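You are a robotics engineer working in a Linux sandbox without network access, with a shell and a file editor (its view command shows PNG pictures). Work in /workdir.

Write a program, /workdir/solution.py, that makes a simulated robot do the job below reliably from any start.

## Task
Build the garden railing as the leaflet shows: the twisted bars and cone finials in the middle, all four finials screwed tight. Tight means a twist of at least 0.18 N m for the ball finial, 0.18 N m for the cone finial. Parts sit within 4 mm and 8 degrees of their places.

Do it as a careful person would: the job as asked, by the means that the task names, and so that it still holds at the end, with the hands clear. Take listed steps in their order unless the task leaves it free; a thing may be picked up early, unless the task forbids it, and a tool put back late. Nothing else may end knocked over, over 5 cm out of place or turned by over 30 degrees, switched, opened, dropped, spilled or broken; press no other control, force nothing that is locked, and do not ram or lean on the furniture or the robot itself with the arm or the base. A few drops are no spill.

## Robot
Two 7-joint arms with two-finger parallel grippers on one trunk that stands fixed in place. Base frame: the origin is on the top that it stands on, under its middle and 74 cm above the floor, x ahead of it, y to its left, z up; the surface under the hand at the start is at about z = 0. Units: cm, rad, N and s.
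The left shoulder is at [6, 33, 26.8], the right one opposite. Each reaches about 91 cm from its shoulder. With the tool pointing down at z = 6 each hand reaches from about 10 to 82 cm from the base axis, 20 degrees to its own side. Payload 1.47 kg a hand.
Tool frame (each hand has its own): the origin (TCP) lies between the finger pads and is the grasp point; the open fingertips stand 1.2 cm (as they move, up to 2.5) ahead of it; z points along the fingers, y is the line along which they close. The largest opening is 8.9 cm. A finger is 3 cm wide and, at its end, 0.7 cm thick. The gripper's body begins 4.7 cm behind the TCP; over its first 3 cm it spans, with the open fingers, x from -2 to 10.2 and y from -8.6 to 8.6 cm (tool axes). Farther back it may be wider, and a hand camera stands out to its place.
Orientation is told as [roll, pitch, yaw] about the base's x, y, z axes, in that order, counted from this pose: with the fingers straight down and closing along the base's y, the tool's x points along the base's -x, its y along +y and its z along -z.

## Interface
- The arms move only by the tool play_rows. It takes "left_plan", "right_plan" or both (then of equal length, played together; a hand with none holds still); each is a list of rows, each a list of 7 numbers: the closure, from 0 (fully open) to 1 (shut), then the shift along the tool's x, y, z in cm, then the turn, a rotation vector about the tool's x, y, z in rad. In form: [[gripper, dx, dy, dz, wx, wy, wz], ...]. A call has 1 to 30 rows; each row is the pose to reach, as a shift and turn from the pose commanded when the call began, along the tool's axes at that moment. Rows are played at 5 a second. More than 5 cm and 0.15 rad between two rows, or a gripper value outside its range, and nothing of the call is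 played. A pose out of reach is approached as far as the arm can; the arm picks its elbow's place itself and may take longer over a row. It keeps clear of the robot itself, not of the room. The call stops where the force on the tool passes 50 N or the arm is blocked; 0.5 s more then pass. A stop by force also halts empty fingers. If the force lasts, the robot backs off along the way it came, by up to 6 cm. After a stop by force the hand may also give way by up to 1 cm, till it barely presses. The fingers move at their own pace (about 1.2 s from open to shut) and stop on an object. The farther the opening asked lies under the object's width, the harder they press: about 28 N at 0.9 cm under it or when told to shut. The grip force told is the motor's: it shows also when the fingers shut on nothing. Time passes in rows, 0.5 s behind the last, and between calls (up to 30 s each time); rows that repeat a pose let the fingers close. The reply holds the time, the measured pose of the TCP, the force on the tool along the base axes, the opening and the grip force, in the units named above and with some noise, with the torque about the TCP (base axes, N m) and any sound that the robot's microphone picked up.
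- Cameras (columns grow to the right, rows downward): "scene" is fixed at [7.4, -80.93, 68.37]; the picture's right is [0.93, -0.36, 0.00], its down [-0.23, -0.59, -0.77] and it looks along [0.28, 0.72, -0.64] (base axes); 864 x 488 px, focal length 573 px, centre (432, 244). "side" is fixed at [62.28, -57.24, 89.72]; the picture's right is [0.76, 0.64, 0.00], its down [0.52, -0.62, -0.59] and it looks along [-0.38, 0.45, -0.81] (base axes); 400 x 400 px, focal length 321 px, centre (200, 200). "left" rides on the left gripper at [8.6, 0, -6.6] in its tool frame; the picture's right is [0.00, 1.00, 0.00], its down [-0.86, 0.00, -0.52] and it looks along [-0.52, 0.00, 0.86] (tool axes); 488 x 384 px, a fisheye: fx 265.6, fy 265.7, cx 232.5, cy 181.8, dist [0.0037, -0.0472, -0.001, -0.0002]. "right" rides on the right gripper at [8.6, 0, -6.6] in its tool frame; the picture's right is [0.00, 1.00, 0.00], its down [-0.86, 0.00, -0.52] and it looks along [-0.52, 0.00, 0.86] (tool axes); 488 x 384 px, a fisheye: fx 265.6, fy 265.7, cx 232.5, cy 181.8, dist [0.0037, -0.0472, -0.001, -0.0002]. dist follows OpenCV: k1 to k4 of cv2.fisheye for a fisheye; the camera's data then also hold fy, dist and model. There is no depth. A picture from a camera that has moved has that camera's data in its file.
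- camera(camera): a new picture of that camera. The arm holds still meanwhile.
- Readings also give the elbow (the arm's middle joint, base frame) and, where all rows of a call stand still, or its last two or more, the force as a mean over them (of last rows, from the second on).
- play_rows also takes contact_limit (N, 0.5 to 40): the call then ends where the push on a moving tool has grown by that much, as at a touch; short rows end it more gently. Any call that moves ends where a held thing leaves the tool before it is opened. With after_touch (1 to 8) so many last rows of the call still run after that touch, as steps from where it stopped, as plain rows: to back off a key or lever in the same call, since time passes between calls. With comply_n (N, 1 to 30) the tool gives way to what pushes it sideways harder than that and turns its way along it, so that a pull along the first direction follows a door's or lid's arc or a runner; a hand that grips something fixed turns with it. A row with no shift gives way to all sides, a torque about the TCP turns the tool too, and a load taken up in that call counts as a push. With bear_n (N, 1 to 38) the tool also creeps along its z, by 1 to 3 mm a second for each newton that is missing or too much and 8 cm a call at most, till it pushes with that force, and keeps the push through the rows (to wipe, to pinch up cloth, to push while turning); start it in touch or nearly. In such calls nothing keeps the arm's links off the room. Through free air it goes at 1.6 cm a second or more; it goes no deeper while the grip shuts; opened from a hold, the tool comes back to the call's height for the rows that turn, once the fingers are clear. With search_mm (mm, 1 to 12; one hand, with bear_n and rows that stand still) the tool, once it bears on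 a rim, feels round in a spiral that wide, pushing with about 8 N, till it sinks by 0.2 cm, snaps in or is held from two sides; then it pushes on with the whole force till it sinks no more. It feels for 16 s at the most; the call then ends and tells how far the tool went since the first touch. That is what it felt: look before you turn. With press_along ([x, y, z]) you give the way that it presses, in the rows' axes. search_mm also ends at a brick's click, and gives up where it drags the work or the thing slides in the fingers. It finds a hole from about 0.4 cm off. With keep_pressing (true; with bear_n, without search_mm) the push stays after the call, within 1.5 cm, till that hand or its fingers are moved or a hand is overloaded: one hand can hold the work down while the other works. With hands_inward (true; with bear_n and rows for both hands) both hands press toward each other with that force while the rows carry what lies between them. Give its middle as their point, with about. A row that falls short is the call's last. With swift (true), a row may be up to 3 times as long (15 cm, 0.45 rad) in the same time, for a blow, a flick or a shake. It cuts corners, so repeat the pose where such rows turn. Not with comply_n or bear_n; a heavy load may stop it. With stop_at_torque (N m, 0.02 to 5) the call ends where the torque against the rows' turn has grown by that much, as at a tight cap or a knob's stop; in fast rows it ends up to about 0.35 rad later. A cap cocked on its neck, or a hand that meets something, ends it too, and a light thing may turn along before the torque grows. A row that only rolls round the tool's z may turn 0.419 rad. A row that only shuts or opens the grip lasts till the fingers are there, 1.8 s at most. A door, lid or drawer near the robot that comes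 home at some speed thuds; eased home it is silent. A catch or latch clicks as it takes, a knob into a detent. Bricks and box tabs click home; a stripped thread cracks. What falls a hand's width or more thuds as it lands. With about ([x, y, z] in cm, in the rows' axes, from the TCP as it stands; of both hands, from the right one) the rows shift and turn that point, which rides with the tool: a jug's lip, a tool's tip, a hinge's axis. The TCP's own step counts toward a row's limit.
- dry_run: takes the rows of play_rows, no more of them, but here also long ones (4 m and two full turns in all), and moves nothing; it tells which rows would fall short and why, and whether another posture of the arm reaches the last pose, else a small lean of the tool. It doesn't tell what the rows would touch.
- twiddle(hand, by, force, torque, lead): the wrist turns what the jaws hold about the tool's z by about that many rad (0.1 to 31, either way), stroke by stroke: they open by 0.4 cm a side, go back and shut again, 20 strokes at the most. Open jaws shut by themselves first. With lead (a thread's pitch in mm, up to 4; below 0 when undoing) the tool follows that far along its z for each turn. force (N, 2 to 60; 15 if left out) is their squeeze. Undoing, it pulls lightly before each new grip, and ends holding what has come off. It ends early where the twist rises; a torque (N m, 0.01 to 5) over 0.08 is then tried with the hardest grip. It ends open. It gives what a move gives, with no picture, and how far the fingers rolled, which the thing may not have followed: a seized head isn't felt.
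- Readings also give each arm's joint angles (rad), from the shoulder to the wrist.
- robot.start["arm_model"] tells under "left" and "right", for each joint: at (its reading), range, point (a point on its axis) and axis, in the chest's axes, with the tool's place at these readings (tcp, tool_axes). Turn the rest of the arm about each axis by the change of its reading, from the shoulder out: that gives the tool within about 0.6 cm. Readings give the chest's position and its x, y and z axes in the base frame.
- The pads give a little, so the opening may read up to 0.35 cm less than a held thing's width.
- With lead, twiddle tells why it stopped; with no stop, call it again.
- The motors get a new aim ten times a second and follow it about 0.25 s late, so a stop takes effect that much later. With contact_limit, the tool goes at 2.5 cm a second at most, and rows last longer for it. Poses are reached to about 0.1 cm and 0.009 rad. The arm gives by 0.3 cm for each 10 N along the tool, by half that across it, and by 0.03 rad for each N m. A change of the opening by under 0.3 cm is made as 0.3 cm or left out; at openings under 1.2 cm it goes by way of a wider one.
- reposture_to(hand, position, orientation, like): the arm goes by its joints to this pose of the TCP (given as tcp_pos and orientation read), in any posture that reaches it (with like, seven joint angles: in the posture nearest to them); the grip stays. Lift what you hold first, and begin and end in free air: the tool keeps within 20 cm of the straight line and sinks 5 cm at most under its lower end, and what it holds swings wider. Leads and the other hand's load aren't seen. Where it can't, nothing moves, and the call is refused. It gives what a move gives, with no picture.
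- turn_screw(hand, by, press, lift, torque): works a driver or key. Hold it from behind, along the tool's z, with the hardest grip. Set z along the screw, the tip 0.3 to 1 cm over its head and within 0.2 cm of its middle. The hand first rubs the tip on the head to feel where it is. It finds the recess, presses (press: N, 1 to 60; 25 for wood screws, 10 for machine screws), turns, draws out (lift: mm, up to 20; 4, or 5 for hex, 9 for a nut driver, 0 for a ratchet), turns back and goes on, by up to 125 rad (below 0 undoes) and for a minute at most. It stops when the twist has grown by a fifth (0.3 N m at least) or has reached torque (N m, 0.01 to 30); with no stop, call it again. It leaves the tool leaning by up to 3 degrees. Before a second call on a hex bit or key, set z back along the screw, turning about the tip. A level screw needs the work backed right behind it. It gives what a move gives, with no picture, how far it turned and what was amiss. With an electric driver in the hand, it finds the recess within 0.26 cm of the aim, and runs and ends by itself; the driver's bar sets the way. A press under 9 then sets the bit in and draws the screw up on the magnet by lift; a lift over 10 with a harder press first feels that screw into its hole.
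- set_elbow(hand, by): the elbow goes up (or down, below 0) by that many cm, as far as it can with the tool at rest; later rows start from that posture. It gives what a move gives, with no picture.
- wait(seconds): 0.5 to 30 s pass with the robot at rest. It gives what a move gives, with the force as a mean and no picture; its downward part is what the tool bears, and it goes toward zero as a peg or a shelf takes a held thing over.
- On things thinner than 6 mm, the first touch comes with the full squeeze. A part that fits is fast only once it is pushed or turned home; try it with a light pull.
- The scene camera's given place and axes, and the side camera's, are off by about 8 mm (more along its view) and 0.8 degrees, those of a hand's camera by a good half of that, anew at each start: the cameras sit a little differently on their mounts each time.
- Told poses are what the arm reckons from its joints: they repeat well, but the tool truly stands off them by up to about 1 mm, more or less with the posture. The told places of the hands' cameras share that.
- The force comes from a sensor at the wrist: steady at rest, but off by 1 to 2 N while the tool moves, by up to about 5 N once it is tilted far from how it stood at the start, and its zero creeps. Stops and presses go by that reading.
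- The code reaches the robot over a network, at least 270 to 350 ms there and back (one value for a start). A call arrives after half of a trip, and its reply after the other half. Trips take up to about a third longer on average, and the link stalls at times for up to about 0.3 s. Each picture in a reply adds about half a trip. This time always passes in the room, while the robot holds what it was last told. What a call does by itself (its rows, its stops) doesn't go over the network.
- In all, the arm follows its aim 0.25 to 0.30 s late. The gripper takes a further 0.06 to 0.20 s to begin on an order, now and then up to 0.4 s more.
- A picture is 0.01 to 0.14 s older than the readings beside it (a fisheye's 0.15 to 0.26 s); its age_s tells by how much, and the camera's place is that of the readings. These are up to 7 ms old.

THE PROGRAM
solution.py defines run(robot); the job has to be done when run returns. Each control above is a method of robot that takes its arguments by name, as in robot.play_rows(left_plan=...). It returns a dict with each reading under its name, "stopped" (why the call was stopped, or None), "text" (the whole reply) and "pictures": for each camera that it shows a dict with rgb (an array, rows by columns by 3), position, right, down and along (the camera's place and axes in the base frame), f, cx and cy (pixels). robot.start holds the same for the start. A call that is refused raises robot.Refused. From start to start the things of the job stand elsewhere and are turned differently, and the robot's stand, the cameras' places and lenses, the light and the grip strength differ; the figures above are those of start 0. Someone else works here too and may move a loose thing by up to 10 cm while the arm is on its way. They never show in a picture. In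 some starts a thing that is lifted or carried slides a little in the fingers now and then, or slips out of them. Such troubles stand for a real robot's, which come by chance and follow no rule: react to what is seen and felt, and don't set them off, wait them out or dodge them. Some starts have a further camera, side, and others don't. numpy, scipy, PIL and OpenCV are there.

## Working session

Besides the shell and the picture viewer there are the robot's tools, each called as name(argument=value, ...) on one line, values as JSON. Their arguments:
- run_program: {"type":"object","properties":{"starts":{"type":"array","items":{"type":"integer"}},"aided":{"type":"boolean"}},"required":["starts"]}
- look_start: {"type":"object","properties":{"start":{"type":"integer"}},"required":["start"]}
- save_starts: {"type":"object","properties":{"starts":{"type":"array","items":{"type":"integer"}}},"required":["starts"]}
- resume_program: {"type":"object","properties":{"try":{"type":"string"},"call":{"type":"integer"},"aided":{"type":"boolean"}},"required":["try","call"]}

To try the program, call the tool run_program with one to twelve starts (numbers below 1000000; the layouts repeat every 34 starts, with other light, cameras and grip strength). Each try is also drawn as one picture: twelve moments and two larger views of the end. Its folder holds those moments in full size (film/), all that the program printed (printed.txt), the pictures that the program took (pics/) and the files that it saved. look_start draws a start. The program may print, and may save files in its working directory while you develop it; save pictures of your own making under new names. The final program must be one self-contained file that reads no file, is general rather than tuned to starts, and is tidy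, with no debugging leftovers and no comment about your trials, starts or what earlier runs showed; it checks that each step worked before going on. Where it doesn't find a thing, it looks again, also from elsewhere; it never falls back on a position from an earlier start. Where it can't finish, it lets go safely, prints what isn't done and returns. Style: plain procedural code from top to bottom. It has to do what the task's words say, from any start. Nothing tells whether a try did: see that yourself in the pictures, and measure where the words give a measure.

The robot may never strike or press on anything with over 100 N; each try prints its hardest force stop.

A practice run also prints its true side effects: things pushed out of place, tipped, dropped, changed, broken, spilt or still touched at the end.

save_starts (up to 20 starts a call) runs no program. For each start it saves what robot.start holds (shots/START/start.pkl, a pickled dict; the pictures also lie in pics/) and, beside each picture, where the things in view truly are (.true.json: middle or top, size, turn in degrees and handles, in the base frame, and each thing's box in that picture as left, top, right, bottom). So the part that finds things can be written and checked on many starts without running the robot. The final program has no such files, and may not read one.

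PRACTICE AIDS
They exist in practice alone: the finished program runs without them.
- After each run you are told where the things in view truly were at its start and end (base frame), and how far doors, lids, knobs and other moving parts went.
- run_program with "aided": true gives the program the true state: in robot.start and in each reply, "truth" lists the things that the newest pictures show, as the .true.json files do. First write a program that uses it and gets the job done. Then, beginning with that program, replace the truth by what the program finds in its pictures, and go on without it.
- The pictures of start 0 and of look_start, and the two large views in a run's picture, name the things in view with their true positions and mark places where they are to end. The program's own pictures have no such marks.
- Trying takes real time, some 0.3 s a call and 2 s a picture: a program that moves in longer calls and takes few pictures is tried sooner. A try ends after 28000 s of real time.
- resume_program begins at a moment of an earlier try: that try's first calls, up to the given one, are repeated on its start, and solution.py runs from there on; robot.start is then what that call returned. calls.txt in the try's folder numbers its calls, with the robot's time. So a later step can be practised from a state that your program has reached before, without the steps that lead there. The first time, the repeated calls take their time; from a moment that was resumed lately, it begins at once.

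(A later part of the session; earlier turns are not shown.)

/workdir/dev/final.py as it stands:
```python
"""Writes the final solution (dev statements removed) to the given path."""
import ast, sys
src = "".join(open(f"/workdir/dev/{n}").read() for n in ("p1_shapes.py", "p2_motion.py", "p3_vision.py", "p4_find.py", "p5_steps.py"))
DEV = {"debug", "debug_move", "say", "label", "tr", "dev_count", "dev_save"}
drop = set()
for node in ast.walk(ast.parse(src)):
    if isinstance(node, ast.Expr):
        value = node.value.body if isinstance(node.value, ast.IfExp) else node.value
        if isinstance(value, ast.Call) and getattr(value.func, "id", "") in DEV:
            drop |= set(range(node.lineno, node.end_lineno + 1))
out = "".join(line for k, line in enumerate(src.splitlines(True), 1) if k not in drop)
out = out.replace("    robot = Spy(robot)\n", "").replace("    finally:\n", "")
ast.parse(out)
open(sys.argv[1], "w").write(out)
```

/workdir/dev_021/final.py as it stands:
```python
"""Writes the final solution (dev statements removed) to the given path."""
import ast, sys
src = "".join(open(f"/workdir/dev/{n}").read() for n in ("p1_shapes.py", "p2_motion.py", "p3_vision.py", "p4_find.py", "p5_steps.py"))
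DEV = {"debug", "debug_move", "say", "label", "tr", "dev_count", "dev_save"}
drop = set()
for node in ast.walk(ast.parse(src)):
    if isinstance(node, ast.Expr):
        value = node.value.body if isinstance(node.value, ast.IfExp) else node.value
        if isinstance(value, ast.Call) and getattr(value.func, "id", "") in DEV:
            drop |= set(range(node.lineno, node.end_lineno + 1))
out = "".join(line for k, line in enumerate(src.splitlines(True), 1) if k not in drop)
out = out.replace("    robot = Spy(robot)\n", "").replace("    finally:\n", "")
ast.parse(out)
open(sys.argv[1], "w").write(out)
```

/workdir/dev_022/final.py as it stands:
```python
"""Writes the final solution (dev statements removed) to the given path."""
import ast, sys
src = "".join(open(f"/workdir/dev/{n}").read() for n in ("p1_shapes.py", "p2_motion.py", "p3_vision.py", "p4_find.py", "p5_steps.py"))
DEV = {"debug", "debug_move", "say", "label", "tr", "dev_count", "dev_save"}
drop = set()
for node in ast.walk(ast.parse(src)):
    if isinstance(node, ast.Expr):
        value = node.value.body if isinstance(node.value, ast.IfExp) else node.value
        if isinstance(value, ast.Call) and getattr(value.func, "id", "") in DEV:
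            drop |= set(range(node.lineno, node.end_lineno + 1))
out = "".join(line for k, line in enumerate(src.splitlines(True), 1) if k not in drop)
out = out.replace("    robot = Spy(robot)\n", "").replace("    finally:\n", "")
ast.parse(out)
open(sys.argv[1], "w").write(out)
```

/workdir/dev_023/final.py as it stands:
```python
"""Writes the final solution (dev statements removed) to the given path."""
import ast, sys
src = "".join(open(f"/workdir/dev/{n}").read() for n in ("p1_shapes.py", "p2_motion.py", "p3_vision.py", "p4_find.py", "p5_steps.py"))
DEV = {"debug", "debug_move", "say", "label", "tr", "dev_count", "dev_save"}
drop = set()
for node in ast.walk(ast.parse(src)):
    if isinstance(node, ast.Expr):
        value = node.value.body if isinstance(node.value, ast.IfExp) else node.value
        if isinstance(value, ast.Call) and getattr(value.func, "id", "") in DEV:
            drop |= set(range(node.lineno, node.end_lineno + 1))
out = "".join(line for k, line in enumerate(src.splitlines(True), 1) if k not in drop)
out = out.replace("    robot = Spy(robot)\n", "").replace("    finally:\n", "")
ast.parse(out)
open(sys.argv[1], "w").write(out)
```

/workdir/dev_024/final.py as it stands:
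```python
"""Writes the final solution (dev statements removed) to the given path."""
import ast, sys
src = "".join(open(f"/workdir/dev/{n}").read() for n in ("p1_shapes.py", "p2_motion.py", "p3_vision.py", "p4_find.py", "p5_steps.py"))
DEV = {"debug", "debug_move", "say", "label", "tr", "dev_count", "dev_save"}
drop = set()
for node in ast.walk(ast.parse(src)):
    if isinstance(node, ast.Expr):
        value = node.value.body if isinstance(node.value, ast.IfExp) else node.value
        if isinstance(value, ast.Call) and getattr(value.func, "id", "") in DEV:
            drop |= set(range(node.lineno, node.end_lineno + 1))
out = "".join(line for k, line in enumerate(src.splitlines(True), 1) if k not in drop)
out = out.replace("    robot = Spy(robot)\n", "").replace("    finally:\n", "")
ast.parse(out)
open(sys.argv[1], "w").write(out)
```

```bash
cd /workdir; ls; ls dev dev_024 dev_025 tmp; wc -l solution.py dev_024/solution_final.py; cat dev/e11.py
```

```text
data
dev
dev_016
dev_017
dev_018
dev_019
dev_020
dev_021
dev_022
dev_023
dev_024
dev_025
pics
runs
shots
solution.py
start0
tmp
dev:
base0.py
base1.py
build.sh
e1.py
e10.py
e11.py
e2.py
e3.py
e4.py
e5.py
e6.py
e7.py
e8.py
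e9.py
exp_common.py
final.py
hooks.py
p1_shapes.py
p2_motion.py
p3_vision.py
p4_find.py
p5_steps.py
parts.txt
vis0.py

dev_024:
build.sh
final.py
hooks.py
p1_shapes.py
p2_motion.py
p3_vision.py
p4_find.py
p5_steps.py
solution_final.py

dev_025:
e11.py
hooks.py
p1_shapes.py
p2_motion.py
p3_vision.py
p4_find.py
p5_steps.py

tmp:
a.png
b.png
b1.py
b2.py
b3.py
b4.py
b5.py
c1.py
calls.py
cases.py
crop.py
dg.py
diag.py
drops.py
e1.py
e2.py
e3.py
e4.py
e5.py
e6.py
e7.py
e_24.py
e_25.py
e_26.py
ed.py
env.py
ev.sh
f1.py
f2.py
f3.py
f4.py
f5.py
f6.py
f7.py
final.py
fingers.pkl
fp.pkl
from.sh
hb.py
ikemu.py
k.sh
kin.py
lb.py
lean.txt
lf.py
lf2.py
lf3.py
lf4.py
lg.sh
lint.py
lint2.py
log.sh
ls_over.py
m1.py
m2.py
m3.py
m4.py
m_foot.py
m_parts.py
mk_truth.py
mock.py
mont.py
o1.txt
o2.txt
own.py
p1.txt
p2.txt
p5_before.py
pics.py
plan_all.py
plan_test.py
pre_wrap
r1.py
r2.out
r2.py
r3.py
r3a.out
r3b.out
rails.py
raw.py
rawenv.py
reach.py
ref.py
rep.npy
rep.pkl
rep.py
s1.py
sc.py
sem.diff
show.py
sw.py
sw2.py
sw3.py
sync.py
sync2.py
sync3.py
t1.py
t10.py
t11.py
t12.py
t13.py
t14.py
t15.py
t16.py
t17.py
t2.py
t3.py
t4.py
t5.py
t6.py
t7.py
t8.py
t9.py
tt.py
wrap.diff
x1.py
x2.py
x3.py
y1.py
y2.py
y3.py
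y4.py
y5.py
y6.py
z1.py
z2.py
  2733 solution.py
  2596 dev_024/solution_final.py
  5329 total


# ---- experiment: practise bars that lie on the table
import os
_put, _take = put, take
LAID = set()
def put(hold, x):
    if x in LAID or "stowed" not in hold["thing"] or x == -4 and os.getcwd()[-1] in "13579" or x == 4 and os.getcwd()[-1] in "02468":
        return _put(hold, x)
    LAID.add(x)
    options = []
    for frame, cost in free_places({"kind": hold["kind"], "pose": foot()}, tipped(hold["kind"], np.pi / 2))[::3]:
        way = frame[:3, 2]
        for spin in spins(4):
            tool = pose(frame[:3, 3] * (1, 1, 0) + 0.5 * UP, turn((0, 0, heading(way))) @ turn((0, 0.25, 0)) @ turn((0, 0, spin))) @ inverse(hold["held"])
            if abs(tool[:3, 1] @ way) < 0.3:
                options.append({"path": [raised(tool, 9), tool], "cost": cost + 3 * np.random.rand()})
    option = carry(hold, options)
    slide(hold["hand"], option["path"][-1], step=1, contact_limit=5)
    debug("DROP", hold["kind"])
    set_gap(hold["hand"], 3); pause(2); slide(hold["hand"], raised(S["aim"][hold["hand"]], 9)); set_gap(hold["hand"], 0)
    check_hold()
def take(thing, plan):
    if time.time() - DEV["t0"] > 3000 or thing["kind"] not in BARS: raise Stuck("dev time")
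    return _take(thing, plan)
```

```bash
cd /workdir; python3 dev/final.py tmp/cand_final.py; diff dev_024/solution_final.py tmp/cand_final.py
```

```text
1724c1724
<             height, slants = 13.1 if kind == "twisted" else 10, [(tilt, 1, 0, 0) for tilt in (0.55, 0.8, 1.0)]
---
>             height, slants = 13.1 if kind == "twisted" else 10, [(1.0, 1, 0, 0), (0.85, 1, 0, 0.5), (0.7, 1, 0, 2)]
1776c1776
<     back = np.cross(across, UP) * np.sign(np.cross(across, UP) @ (tool[:3, 0] + 0.5 * tool[:3, 2]))
---
>     back = np.cross(across, UP) * np.sign(np.cross(across, UP) @ tool[:3, 0])
1780,1781c1780,1781
<     for more in (0, -1, 1, -2, 2, -3, 3, 4, 5, 6, 0):
<         shifts = [(away + more) * back + side * 3.0 * across for side in (1, -1)]
---
>     for more in (0, -1, 1, -2, 2, -3, 3, -4, 4, -5, 5, -6, 6, 0):
>         shifts = [max(away + more, -5.5) * back + side * 3.0 * across for side in (1, -1)]
2232a2233,2239
> def slant(hold):
>     """A level vector from a held bar's end toward the camera, which grows as a leaning hand flattens the view."""
>     eye = (tool_now(hold["hand"]) @ LENS - held_pose(hold))[:3, 3]
>     far = norm(eye[:2])
>     return eye * (1, 1, 0) / far * np.clip(far / eye[2] - 0.45, 0, 1.2) * (hold["kind"] in BARS)
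> 
> 
2234c2241
<     """Looks at the held part and its seat from two sides. Returns the seat."""
---
>     """Looks at the held part and its seat from two sides. Returns the seat; a flat view shows that a little near."""
2243c2250
<     return measure_seat(hold, views, x) @ flat_pose(x, 0, SEAT_Z[kind], spin)
---
>     return shifted(measure_seat(hold, views, x) @ flat_pose(x, 0, SEAT_Z[kind], spin), -0.22 * slant(hold))
2316,2319c2323,2330
<     """Sets the part lightly on one spot after another, the likeliest first, till it goes in."""
<     spots = np.stack(np.meshgrid(*[np.linspace(-0.4, 0.4, 33)] * 2), -1)
<     chance = sum(weight * np.exp(-0.5 * (spots ** 2).sum(2) / spread ** 2)
<                  for weight, spread in ((1, 0.07), (0.06, 0.16)))
---
>     """Sets the part lightly on one spot after another, the likeliest first, till it goes in.
> 
>     A flat view leaves more doubt along the line of sight. Misses before the last sighting still count a little.
>     """
>     spots, along = np.stack(np.meshgrid(*[np.linspace(-0.4, 0.4, 33)] * 2), -1), 1.7 * slant(hold) @ seat[:3, :2]
>     square = (spots ** 2).sum(2) - (spots @ along) ** 2 / (1 + along @ along)
>     chance = sum(weight * np.exp(-0.5 * square / spread ** 2) for weight, spread in ((1, 0.07), (0.06, 0.16)))
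>     left = hold["unmissed"] = np.sqrt(hold.get("unmissed", np.ones_like(chance)))
2324,2326c2335,2337
<         chance[abs(spots - (inverse(seat) @ held_pose(hold))[:2, 3]).max(2) < 0.06] *= 0.4 if angle else 0.1
<         aim = spots[np.unravel_index(cv2.blur(chance, (5, 5)).argmax(), chance.shape)]
<         chance[abs(spots - aim).max(2) < 0.06] *= 0.6
---
>         left[abs(spots - (inverse(seat) @ held_pose(hold))[:2, 3]).max(2) < 0.06] *= 0.4 if angle else 0.1
>         aim = spots[np.unravel_index(cv2.blur(chance * left, (5, 5)).argmax(), chance.shape)]
>         left[abs(spots - aim).max(2) < 0.06] *= 0.6
2483c2494
<         seat = seat @ flat_pose(0, 0, 0, (0, 0, 0.1, -0.1, 0)[attempt] * (kind in BARS))
---
>         seat = seat @ flat_pose(0, 0, 0, (0, 0, 0.1, -0.1, 0)[attempt] * (kind == "twisted"))
```

run_program(starts=[410,411,412,413,414,415,416,417,418,419], aided=true)

```text
start 410: the program ran to its end; ended at 785 s after 365 calls; force stops 0; side effects: none; picture: runs/025_start410/film.png
truly, at the start (base frame, cm): foot rail middle [28.2, -7.7, 2.3], turned -89.0 degrees; plain bar middle [44.4, 19.4, 10.3], turned -93.0 degrees; copper knuckle middle [41.6, -17.6, 1.5], turned -9.0 degrees; twisted bar middle [44.7, 24.4, 10.3], turned -93.0 degrees; copper knuckle middle [33.1, -38.1, 1.5], turned -131.0 degrees; twisted bar middle [44.1, 14.5, 10.3], turned -93.0 degrees; copper knuckle middle [40.3, -55.7, 1.5], turned 53.0 degrees; plain bar middle [43.8, 9.5, 10.3], turned -93.0 degrees; copper knuckle middle [12.3, -1.9, 1.5], turned -8.0 degrees; straight rail middle [42.9, -37.2, 1.6], turned -71.0 degrees; scrolled rail middle [18.2, -52.3, 1.6], turned 88.0 degrees; ball finial middle [12.2, 17.8, 1.2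], turned 169.0 degrees; cone finial middle [17.3, 33.4, 2.8], turned -129.0 degrees; cone finial middle [27.4, 15.5, 1.2], turned 103.0 degrees; ball finial middle [15.2, 25.4, 2.0], turned -56.0 degrees; rail rest middle [45.9, -36.1, 0.6], turned -71.0 degrees
truly, at the end (base frame, cm): foot rail middle [28.2, -7.7, 2.3], turned -89.0 degrees; plain bar middle [28.4, -19.7, 10.7], turned -179.0 degrees; copper knuckle middle [41.6, -17.6, 1.5], turned -9.0 degrees; twisted bar middle [28.2, -3.7, 10.7], turned -89.0 degrees; copper knuckle middle [33.1, -38.1, 1.5], turned -131.0 degrees; twisted bar middle [28.3, -11.7, 10.7], turned 1.0 degrees; copper knuckle middle [40.3, -55.7, 1.5], turned 53.0 degrees; plain bar middle [28.1, 4.3, 10.7], turned 1.0 degrees; copper knuckle middle [12.3, -1.9, 1.5], turned -8.0 degrees; straight rail middle [42.9, -37.2, 1.6], turned -71.0 degrees; scrolled rail middle [18.2, -52.3, 1.6], turned 88.0 degrees; ball finial middle [12.2, 17.8, 1.2], turned 169.0 degrees; cone finial middle [17.3, 33.4, 2.8], turned -129.0 degrees; cone finial middle [27.4, 15.5, 1.2], turned 103.0 degrees; ball finial middle [15.2, 25.4, 2.0], turned -56.0 degrees
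the twisted bar has left the fingers; looking again
the plain bar has left the fingers; looking again
Stopped: dev time. Not done: straight rail, knuckle, knuckle, knuckle, knuckle, scrolled rail, cone finial, cone finial, ball finial, ball finial.
real time 888 cpu 79 MB 232

start 411: the program ran to its end; ended at 801 s after 383 calls; force stops 0; side effects: none; picture: runs/025_start411/film.png
truly, at the start (base frame, cm): foot rail middle [22.9, -8.4, 2.3], turned -176.0 degrees; plain bar middle [44.4, 22.8, 10.3], turned -96.0 degrees; copper knuckle middle [29.5, -27.9, 1.5], turned 22.0 degrees; twisted bar middle [45.0, 27.7, 10.3], turned -96.0 degrees; copper knuckle middle [15.7, -36.9, 1.5], turned 173.0 degrees; twisted bar middle [43.9, 17.8, 10.3], turned -96.0 degrees; copper knuckle middle [32.5, -40.5, 1.5], turned 175.0 degrees; plain bar middle [43.4, 12.8, 10.3], turned -96.0 degrees; copper knuckle middle [21.2, -34.3, 1.5], turned -8.0 degrees; straight rail middle [38.5, -41.8, 1.6], turned -91.0 degrees; scrolled rail middle [44.9, -42.0, 2.8], turned -91.0 degrees; ball finial middle [21.8, 13.1, 1.2], turned 54.0 degrees; cone finial middle [33.3, 35.4, 1.2], turned 114.0 degrees; cone finial middle [12.0, 7.1, 2.8], turned -95.0 degrees; ball finial middle [20.8, 23.0, 1.2], turned 146.0 degrees; bar block middle [44.2, 20.3, 2.0], turned -96.0 degrees
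truly, at the end (base frame, cm): foot rail middle [22.9, -8.4, 2.3], turned -176.0 degrees; plain bar middle [10.9, -9.3, 10.7], turned -176.0 degrees; copper knuckle middle [29.5, -27.9, 1.5], turned 22.0 degrees; twisted bar middle [18.9, -8.7, 10.7], turned 94.0 degrees; copper knuckle middle [15.7, -36.9, 1.5], turned 173.0 degrees; twisted bar middle [26.9, -8.1, 10.7], turned 94.0 degrees; copper knuckle middle [32.5, -40.5, 1.5], turned 175.0 degrees; plain bar middle [34.9, -7.5, 10.7], turned -86.0 degrees; copper knuckle middle [21.2, -34.3, 1.5], turned -8.0 degrees; straight rail middle [38.5, -41.8, 1.6], turned -91.0 degrees; scrolled rail middle [44.9, -42.0, 2.8], turned -91.0 degrees; ball finial middle [21.8, 13.1, 1.2], turned 54.0 degrees; cone finial middle [33.3, 35.4, 1.2], turned 114.0 degrees; cone finial middle [12.0, 7.1, 2.8], turned -95.0 degrees; ball finial middle [20.8, 23.0, 1.2], turned 146.0 degrees
the twisted bar has left the fingers; looking again
the plain bar has left the fingers; looking again
Stopped: dev time. Not done: straight rail, knuckle, knuckle, knuckle, knuckle, scrolled rail, cone finial, cone finial, ball finial, ball finial.
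real time 924 cpu 87 MB 224

start 412: the program ran to its end; ended at 860 s after 386 calls; force stops 0; side effects: none; picture: runs/025_start412/film.png
truly, at the start (base frame, cm): foot rail middle [23.5, -12.0, 2.3], turned -90.0 degrees; plain bar middle [42.3, 9.9, 10.3], turned -86.0 degrees; copper knuckle middle [9.9, -2.1, 1.5], turned 33.0 degrees; twisted bar middle [42.0, 14.9, 10.3], turned -86.0 degrees; copper knuckle middle [39.1, -11.0, 1.5], turned 74.0 degrees; twisted bar middle [42.7, 4.9, 10.3], turned -86.0 degrees; copper knuckle middle [29.5, -45.3, 1.5], turned -29.0 degrees; plain bar middle [43.0, -0.1, 10.3], turned -86.0 degrees; copper knuckle middle [24.3, -56.0, 1.5], turned 136.0 degrees; straight rail middle [36.8, -36.5, 1.6], turned -80.0 degrees; scrolled rail middle [43.1, -35.4, 2.8], turned -80.0 degrees; ball finial middle [21.2, 12.9, 1.2], turned 137.0 degrees; cone finial middle [22.8, 33.1, 1.2], turned -140.0 degrees; cone finial middle [29.5, 11.5, 1.2], turned 67.0 degrees; ball finial middle [23.6, 22.1, 2.0], turned -77.0 degrees; rail rest middle [39.9, -36.0, 0.6], turned -80.0 degrees
truly, at the end (base frame, cm): foot rail middle [23.5, -12.0, 2.3], turned -90.0 degrees; plain bar middle [23.5, -24.0, 10.7], turned 180.0 degrees; copper knuckle middle [9.9, -2.1, 1.5], turned 33.0 degrees; twisted bar middle [23.5, -8.0, 10.7], turned -180.0 degrees; copper knuckle middle [39.1, -11.0, 1.5], turned 74.0 degrees; twisted bar middle [23.5, -16.0, 10.7], turned 180.0 degrees; copper knuckle middle [29.5, -45.3, 1.5], turned -29.0 degrees; plain bar middle [23.5, 0.0, 10.7], turned 180.0 degrees; copper knuckle middle [24.3, -56.0, 1.5], turned 136.0 degrees; straight rail middle [36.8, -36.5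, 1.6], turned -80.0 degrees; scrolled rail middle [43.1, -35.4, 2.8], turned -80.0 degrees; ball finial middle [21.2, 12.9, 1.2], turned 137.0 degrees; cone finial middle [22.8, 33.1, 1.2], turned -140.0 degrees; cone finial middle [29.5, 11.5, 1.2], turned 67.0 degrees; ball finial middle [23.6, 22.1, 2.0], turned -77.0 degrees
the twisted bar has left the fingers; looking again
the plain bar has left the fingers; looking again
Stopped: dev time. Not done: straight rail, knuckle, knuckle, knuckle, knuckle, scrolled rail, cone finial, cone finial, ball finial, ball finial.
real time 947 cpu 87 MB 228

start 413: the program ran to its end; ended at 908 s after 401 calls; force stops 0; side effects: none; picture: runs/025_start413/film.png
truly, at the start (base frame, cm): foot rail middle [28.5, -7.0, 2.3], turned -90.0 degrees; plain bar middle [38.2, 24.8, 10.3], turned -77.0 degrees; copper knuckle middle [43.3, -6.5, 1.5], turned -146.0 degrees; twisted bar middle [37.0, 29.7, 10.3], turned -77.0 degrees; copper knuckle middle [17.0, -10.7, 1.5], turned 176.0 degrees; twisted bar middle [39.3, 20.0, 10.3], turned -77.0 degrees; copper knuckle middle [17.7, -44.5, 1.5], turned -172.0 degrees; plain bar middle [40.5, 15.1, 10.3], turned -77.0 degrees; copper knuckle middle [8.4, -23.1, 1.5], turned -121.0 degrees; straight rail middle [43.7, -27.6, 1.6], turned -79.0 degrees; scrolled rail middle [52.5, -12.5, 1.6], turned 91.0 degrees; ball finial middle [11.0, 17.4, 1.2], turned 167.0 degrees; cone finial middle [33.1, 37.4, 1.2], turned 76.0 degrees; cone finial middle [22.3, 13.9, 1.2], turned 118.0 degrees; ball finial middle [17.2, 25.6, 2.0], turned -127.0 degrees; rail rest middle [46.9, -27.0, 0.6], turned -79.0 degrees
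truly, at the end (base frame, cm): foot rail middle [28.5, -7.0, 2.3], turned -90.0 degrees; plain bar middle [28.5, 5.0, 10.7], turned 180.0 degrees; copper knuckle middle [43.3, -6.5, 1.5], turned -146.0 degrees; twisted bar middle [28.5, -11.0, 10.7], turned 180.0 degrees; copper knuckle middle [17.0, -10.7, 1.5], turned 176.0 degrees; twisted bar middle [28.5, -3.0, 10.7], turned 180.0 degrees; copper knuckle middle [17.7, -44.5, 1.5], turned -172.0 degrees; plain bar middle [28.5, -19.0, 10.7], turned 180.0 degrees; copper knuckle middle [8.4, -23.1, 1.5], turned -121.0 degrees; straight rail middle [43.7, -27.6, 1.6], turned -79.0 degrees; scrolled rail middle [52.5, -12.5, 1.6], turned 91.0 degrees; ball finial middle [11.0, 17.4, 1.2], turned 167.0 degrees; cone finial middle [33.1, 37.4, 1.2], turned 76.0 degrees; cone finial middle [22.3, 13.9, 1.2], turned 118.0 degrees; ball finial middle [17.2, 25.6, 2.0], turned -127.0 degrees
the twisted bar has left the fingers; looking again
the plain bar has left the fingers; looking again
Stopped: dev time. Not done: straight rail, knuckle, knuckle, knuckle, knuckle, scrolled rail, cone finial, cone finial, ball finial, ball finial.
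real time 964 cpu 112 MB 277

start 414: the program ran to its end; ended at 854 s after 387 calls; force stops 0; side effects: none; picture: runs/025_start414/film.png
truly, at the start (base frame, cm): foot rail middle [28.5, -17.0, 2.3], turned -90.0 degrees; plain bar middle [42.0, 3.5, 10.3], turned -81.0 degrees; copper knuckle middle [14.2, -15.6, 1.5], turned 166.0 degrees; twisted bar middle [41.3, 8.4, 10.3], turned -81.0 degrees; copper knuckle middle [15.9, -51.8, 1.5], turned -156.0 degrees; twisted bar middle [42.8, -1.5, 10.3], turned -81.0 degrees; copper knuckle middle [33.8, -38.3, 1.5], turned -55.0 degrees; plain bar middle [43.6, -6.4, 10.3], turned -81.0 degrees; copper knuckle middle [16.5, -38.8, 1.5], turned 83.0 degrees; straight rail middle [39.5, -42.1, 1.6], turned -86.0 degrees; scrolled rail middle [48.3, -31.2, 2.0], turned 97.0 degrees; ball finial middle [28.4, 11.2, 2.0], turned -79.0 degrees; cone finial middle [13.2, 23.4, 1.2], turned -26.0 degrees; cone finial middle [14.0, 0.6, 1.2], turned -5.0 degrees; ball finial middle [25.4, 5.6, 1.2], turned 148.0 degrees; bar block middle [42.4, 1.0, 2.0], turned -81.0 degrees
truly, at the end (base frame, cm): foot rail middle [28.5, -17.0, 2.3], turned -90.0 degrees; plain bar middle [28.5, -21.0, 10.7], turned 0.0 degrees; copper knuckle middle [14.2, -15.6, 1.5], turned 166.0 degrees; twisted bar middle [28.5, -13.0, 10.7], turned 0.0 degrees; copper knuckle middle [15.9, -51.8, 1.5], turned -156.0 degrees; twisted bar middle [28.5, -5.0, 10.7], turned 180.0 degrees; copper knuckle middle [33.8, -38.3, 1.5], turned -55.0 degrees; plain bar middle [28.5, -29.0, 10.7], turned 0.0 degrees; copper knuckle middle [16.5, -38.8, 1.5], turned 83.0 degrees; straight rail middle [39.5, -42.1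, 1.6], turned -86.0 degrees; scrolled rail middle [48.3, -31.2, 2.0], turned 97.0 degrees; ball finial middle [28.4, 11.2, 2.0], turned -79.0 degrees; cone finial middle [13.2, 23.4, 1.2], turned -26.0 degrees; cone finial middle [14.0, 0.6, 1.2], turned -5.0 degrees; ball finial middle [25.4, 5.6, 1.2], turned 148.0 degrees
the twisted bar has left the fingers; looking again
the plain bar has left the fingers; looking again
the plain bar has left the fingers; looking again
Stopped: dev time. Not done: straight rail, knuckle, knuckle, knuckle, knuckle, scrolled rail, cone finial, cone finial, ball finial, ball finial.
real time 1016 cpu 102 MB 265

start 415: the program ran to its end; ended at 787 s after 358 calls; force stops 0; side effects: none; picture: runs/025_start415/film.png
truly, at the start (base frame, cm): foot rail middle [22.7, -27.0, 2.3], turned 86.0 degrees; plain bar middle [43.8, 17.9, 10.3], turned -123.0 degrees; copper knuckle middle [37.3, -23.4, 1.5], turned 30.0 degrees; twisted bar middle [46.6, 22.1, 10.3], turned -123.0 degrees; copper knuckle middle [44.4, -25.5, 1.5], turned -136.0 degrees; twisted bar middle [41.1, 13.7, 10.3], turned -123.0 degrees; copper knuckle middle [31.8, -50.2, 1.5], turned 99.0 degrees; plain bar middle [38.3, 9.6, 10.3], turned -123.0 degrees; copper knuckle middle [10.0, -62.6, 1.5], turned -103.0 degrees; straight rail middle [40.1, -47.9, 1.6], turned -92.0 degrees; scrolled rail middle [46.5, -48.1, 2.8], turned -92.0 degrees; ball finial middle [14.8, 9.2, 2.0], turned -57.0 degrees; cone finial middle [16.3, 27.2, 1.2], turned -147.0 degrees; cone finial middle [24.3, 1.9, 1.2], turned -60.0 degrees; ball finial middle [24.2, 9.1, 2.0], turned -80.0 degrees; bar block middle [42.5, 15.8, 2.0], turned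 -123.0 degrees
truly, at the end (base frame, cm): foot rail middle [22.7, -27.0, 2.3], turned 86.0 degrees; plain bar middle [23.5, -15.0, 10.7], turned -4.0 degrees; copper knuckle middle [37.3, -23.4, 1.5], turned 30.0 degrees; twisted bar middle [22.4, -31.0, 10.7], turned -4.0 degrees; copper knuckle middle [44.4, -25.5, 1.5], turned -136.0 degrees; twisted bar middle [23.0, -23.0, 10.7], turned 176.0 degrees; copper knuckle middle [31.8, -50.2, 1.5], turned 99.0 degrees; plain bar middle [21.9, -39.0, 10.7], turned -94.0 degrees; copper knuckle middle [10.0, -62.6, 1.5], turned -103.0 degrees; straight rail middle [40.1, -47.9, 1.6], turned -92.0 degrees; scrolled rail middle [46.5, -48.1, 2.8], turned -92.0 degrees; ball finial middle [14.8, 9.2, 2.0], turned -57.0 degrees; cone finial middle [16.3, 27.2, 1.2], turned -147.0 degrees; cone finial middle [24.3, 1.9, 1.2], turned -60.0 degrees; ball finial middle [24.2, 9.1, 2.0], turned -80.0 degrees
the twisted bar has left the fingers; looking again
the plain bar has left the fingers; looking again
Stopped: dev time. Not done: straight rail, knuckle, knuckle, knuckle, knuckle, scrolled rail, cone finial, cone finial, ball finial, ball finial.
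real time 886 cpu 76 MB 227

start 416: the program ran to its end; ended at 831 s after 392 calls; force stops 0; side effects: none; picture: runs/025_start416/film.png
truly, at the start (base frame, cm): foot rail middle [24.5, -1.0, 2.3], turned 4.0 degrees; plain bar middle [34.7, 27.2, 10.3], turned -66.0 degrees; copper knuckle middle [50.9, -16.1, 1.5], turned -141.0 degrees; twisted bar middle [32.6, 31.7, 10.3], turned -66.0 degrees; copper knuckle middle [5.7, -20.0, 1.5], turned -32.0 degrees; twisted bar middle [36.7, 22.6, 10.3], turned -66.0 degrees; copper knuckle middle [17.6, -60.1, 1.5], turned 127.0 degrees; plain bar middle [38.8, 18.1, 10.3], turned -66.0 degrees; copper knuckle middle [14.0, -17.8, 1.5], turned 62.0 degrees; straight rail middle [31.9, -37.5, 1.6], turned -108.0 degrees; scrolled rail middle [42.4, -27.3, 2.5], turned 75.0 degrees; ball finial middle [18.7, 21.7, 2.0], turned -76.0 degrees; cone finial middle [18.6, 30.7, 2.8], turned -85.0 degrees; cone finial middle [22.4, 15.2, 1.2], turned -100.0 degrees; ball finial middle [13.3, 24.9, 2.0], turned -92.0 degrees; railing leaflet middle [65.6, -2.3, 13.3], turned -91.0 degrees
truly, at the end (base frame, cm): foot rail middle [24.5, -1.0, 2.3], turned 4.0 degrees; plain bar middle [36.4, -0.2, 10.7], turned -86.0 degrees; copper knuckle middle [50.9, -16.1, 1.5], turned -141.0 degrees; twisted bar middle [28.4, -0.8, 10.7], turned 94.0 degrees; copper knuckle middle [5.7, -20.0, 1.5], turned -32.0 degrees; twisted bar middle [20.5, -1.3, 10.7], turned -86.0 degrees; copper knuckle middle [17.6, -60.1, 1.5], turned 127.0 degrees; plain bar middle [12.5, -1.8, 10.7], turned -86.0 degrees; copper knuckle middle [14.0, -17.8, 1.5], turned 62.0 degrees; straight rail middle [31.9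, -37.5, 1.6], turned -108.0 degrees; scrolled rail middle [42.4, -27.3, 2.5], turned 75.0 degrees; ball finial middle [18.7, 21.7, 2.0], turned -76.0 degrees; cone finial middle [18.6, 30.7, 2.8], turned -85.0 degrees; cone finial middle [22.4, 15.2, 1.2], turned -100.0 degrees; ball finial middle [13.3, 24.9, 2.0], turned -92.0 degrees
the twisted bar has left the fingers; looking again
the plain bar has left the fingers; looking again
Stopped: dev time. Not done: straight rail, knuckle, knuckle, knuckle, knuckle, scrolled rail, cone finial, cone finial, ball finial, ball finial.
real time 922 cpu 80 MB 237

start 417: the program ran to its end; ended at 870 s after 394 calls; force stops 0; side effects: none; picture: runs/025_start417/film.png
truly, at the start (base frame, cm): foot rail middle [32.3, -0.2, 2.3], turned -177.0 degrees; plain bar middle [35.0, 26.5, 10.3], turned -90.0 degrees; copper knuckle middle [61.9, -28.5, 1.5], turned -135.0 degrees; twisted bar middle [35.0, 31.5, 10.3], turned -90.0 degrees; copper knuckle middle [25.7, -30.7, 1.5], turned -15.0 degrees; twisted bar middle [35.0, 21.5, 10.3], turned -90.0 degrees; copper knuckle middle [22.7, -15.7, 1.5], turned -147.0 degrees; plain bar middle [35.0, 16.5, 10.3], turned -90.0 degrees; copper knuckle middle [5.9, -18.6, 1.5], turned 67.0 degrees; straight rail middle [38.3, -39.9, 1.6], turned -74.0 degrees; scrolled rail middle [41.6, -29.6, 2.7], turned -72.0 degrees; ball finial middle [45.5, 16.9, 1.2], turned -145.0 degrees; cone finial middle [19.8, 31.1, 2.8], turned -77.0 degrees; cone finial middle [16.4, 11.5, 1.2], turned 61.0 degrees; ball finial middle [22.5, 17.6, 1.2], turned 99.0 degrees; bar block middle [35.0, 24.0, 2.0], turned -90.0 degrees
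truly, at the end (base frame, cm): foot rail middle [32.3, -0.2, 2.3], turned -177.0 degrees; plain bar middle [44.3, 0.4, 10.7], turned -87.0 degrees; copper knuckle middle [61.9, -28.5, 1.5], turned -135.0 degrees; twisted bar middle [28.3, -0.4, 10.7], turned 93.0 degrees; copper knuckle middle [25.7, -30.7, 1.5], turned -15.0 degrees; twisted bar middle [36.3, 0.0, 10.7], turned 93.0 degrees; copper knuckle middle [22.7, -15.7, 1.5], turned -147.0 degrees; plain bar middle [20.3, -0.9, 10.7], turned -87.0 degrees; copper knuckle middle [5.9, -18.6, 1.5], turned 67.0 degrees; straight rail middle [38.3, -39.9, 1.6], turned -74.0 degrees; scrolled rail middle [41.6, -29.6, 2.7], turned -72.0 degrees; ball finial middle [45.5, 16.9, 1.2], turned -145.0 degrees; cone finial middle [19.8, 31.1, 2.8], turned -77.0 degrees; cone finial middle [16.4, 11.5, 1.2], turned 61.0 degrees; ball finial middle [22.5, 17.6, 1.2], turned 99.0 degrees
the twisted bar has left the fingers; looking again
the twisted bar is not where it was; looking again
the plain bar has left the fingers; looking again
Stopped: dev time. Not done: straight rail, knuckle, knuckle, knuckle, knuckle, scrolled rail, cone finial, cone finial, ball finial, ball finial.
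real time 1038 cpu 102 MB 232

start 418: the program ran to its end; ended at 1311 s after 616 calls; force stops 0; side effects: none; picture: runs/025_start418/film.png
truly, at the start (base frame, cm): foot rail middle [23.5, -2.0, 2.3], turned -90.0 degrees; plain bar middle [38.4, 28.9, 10.3], turned -58.0 degrees; copper knuckle middle [9.5, -23.5, 1.5], turned -20.0 degrees; twisted bar middle [35.8, 33.2, 10.3], turned -58.0 degrees; copper knuckle middle [28.4, -27.9, 1.5], turned 72.0 degrees; twisted bar middle [41.1, 24.7, 10.3], turned -58.0 degrees; copper knuckle middle [26.4, -53.5, 1.5], turned 49.0 degrees; plain bar middle [43.7, 20.4, 10.3], turned -58.0 degrees; copper knuckle middle [21.4, -42.3, 1.5], turned -47.0 degrees; straight rail middle [36.0, -25.8, 1.6], turned -80.0 degrees; scrolled rail middle [46.7, -26.8, 1.6], turned 93.0 degrees; ball finial middle [21.3, 20.4, 1.2], turned -25.0 degrees; cone finial middle [16.8, 33.8, 1.2], turned 180.0 degrees; cone finial middle [5.6, 11.0, 1.2], turned 156.0 degrees; ball finial middle [25.6, 28.9, 1.2], turned 18.0 degrees; rail rest middle [39.1, -25.2, 0.6], turned -80.0 degrees
truly, at the end (base frame, cm): foot rail middle [23.5, -2.0, 2.3], turned -90.0 degrees; plain bar middle [23.5, -14.0, 10.7], turned 0.0 degrees; copper knuckle middle [9.5, -23.5, 1.5], turned -20.0 degrees; twisted bar middle [23.5, 2.0, 10.7], turned 180.0 degrees; copper knuckle middle [28.4, -27.9, 1.5], turned 72.0 degrees; twisted bar middle [23.5, -6.0, 10.7], turned 0.0 degrees; copper knuckle middle [26.4, -53.5, 1.5], turned 49.0 degrees; plain bar middle [23.5, 10.0, 10.7], turned 0.0 degrees; copper knuckle middle [21.4, -42.3, 1.5], turned -47.0 degrees; straight rail middle [36.0, -25.8, 1.6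], turned -80.0 degrees; scrolled rail middle [46.7, -26.8, 1.6], turned 93.0 degrees; ball finial middle [21.3, 20.4, 1.2], turned -25.0 degrees; cone finial middle [16.8, 33.8, 1.2], turned 180.0 degrees; cone finial middle [5.6, 11.0, 1.2], turned 156.0 degrees; ball finial middle [25.6, 28.9, 1.2], turned 18.0 degrees
the twisted bar has left the fingers; looking again
the twisted bar has left the fingers; looking again
the plain bar has left the fingers; looking again
Stopped: dev time. Not done: straight rail, knuckle, knuckle, knuckle, knuckle, scrolled rail, cone finial, cone finial, ball finial, ball finial.
real time 1385 cpu 129 MB 243

start 419: the program ran to its end; ended at 947 s after 410 calls; force stops 0; side effects: none; picture: runs/025_start419/film.png
truly, at the start (base frame, cm): foot rail middle [27.8, -15.7, 2.3], turned -12.0 degrees; plain bar middle [34.5, 11.2, 10.3], turned -60.0 degrees; copper knuckle middle [2.7, -43.0, 1.5], turned 5.0 degrees; twisted bar middle [32.0, 15.5, 10.3], turned -60.0 degrees; copper knuckle middle [29.4, -33.0, 1.5], turned 67.0 degrees; twisted bar middle [37.0, 6.8, 10.3], turned -60.0 degrees; copper knuckle middle [58.1, -46.3, 1.5], turned 80.0 degrees; plain bar middle [39.6, 2.5, 10.3], turned -60.0 degrees; copper knuckle middle [19.5, -57.2, 1.5], turned -44.0 degrees; straight rail middle [38.6, -42.3, 1.6], turned -91.0 degrees; scrolled rail middle [28.0, -66.5, 1.6], turned 87.0 degrees; ball finial middle [16.6, 5.0, 2.0], turned -81.0 degrees; cone finial middle [16.4, 23.2, 1.2], turned 93.0 degrees; cone finial middle [14.9, -1.2, 1.2], turned 73.0 degrees; ball finial middle [12.7, 11.5, 1.2], turned 122.0 degrees; rail rest middle [41.8, -42.4, 0.6], turned -91.0 degrees
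truly, at the end (base frame, cm): foot rail middle [27.8, -15.7, 2.3], turned -12.0 degrees; plain bar middle [39.5, -18.2, 10.7], turned 78.0 degrees; copper knuckle middle [2.7, -43.0, 1.5], turned 5.0 degrees; twisted bar middle [31.7, -16.5, 10.7], turned -102.0 degrees; copper knuckle middle [29.4, -33.0, 1.5], turned 67.0 degrees; twisted bar middle [23.9, -14.9, 10.7], turned -102.0 degrees; copper knuckle middle [58.1, -46.3, 1.5], turned 80.0 degrees; plain bar middle [16.0, -13.2, 10.7], turned -102.0 degrees; copper knuckle middle [19.5, -57.2, 1.5], turned -44.0 degrees; straight rail middle [38.6, -42.3, 1.6], turned -91.0 degrees; scrolled rail middle [28.0, -66.5, 1.6], turned 87.0 degrees; ball finial middle [16.6, 5.0, 2.0], turned -81.0 degrees; cone finial middle [16.4, 23.2, 1.2], turned 93.0 degrees; cone finial middle [14.9, -1.2, 1.2], turned 73.0 degrees; ball finial middle [12.7, 11.5, 1.2], turned 122.0 degrees
the twisted bar has left the fingers; looking again
the part has left the fingers; looking again
the plain bar has left the fingers; looking again
Stopped: dev time. Not done: straight rail, knuckle, knuckle, knuckle, knuckle, scrolled rail, cone finial, cone finial, ball finial, ball finial.
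real time 1090 cpu 126 MB 269
```

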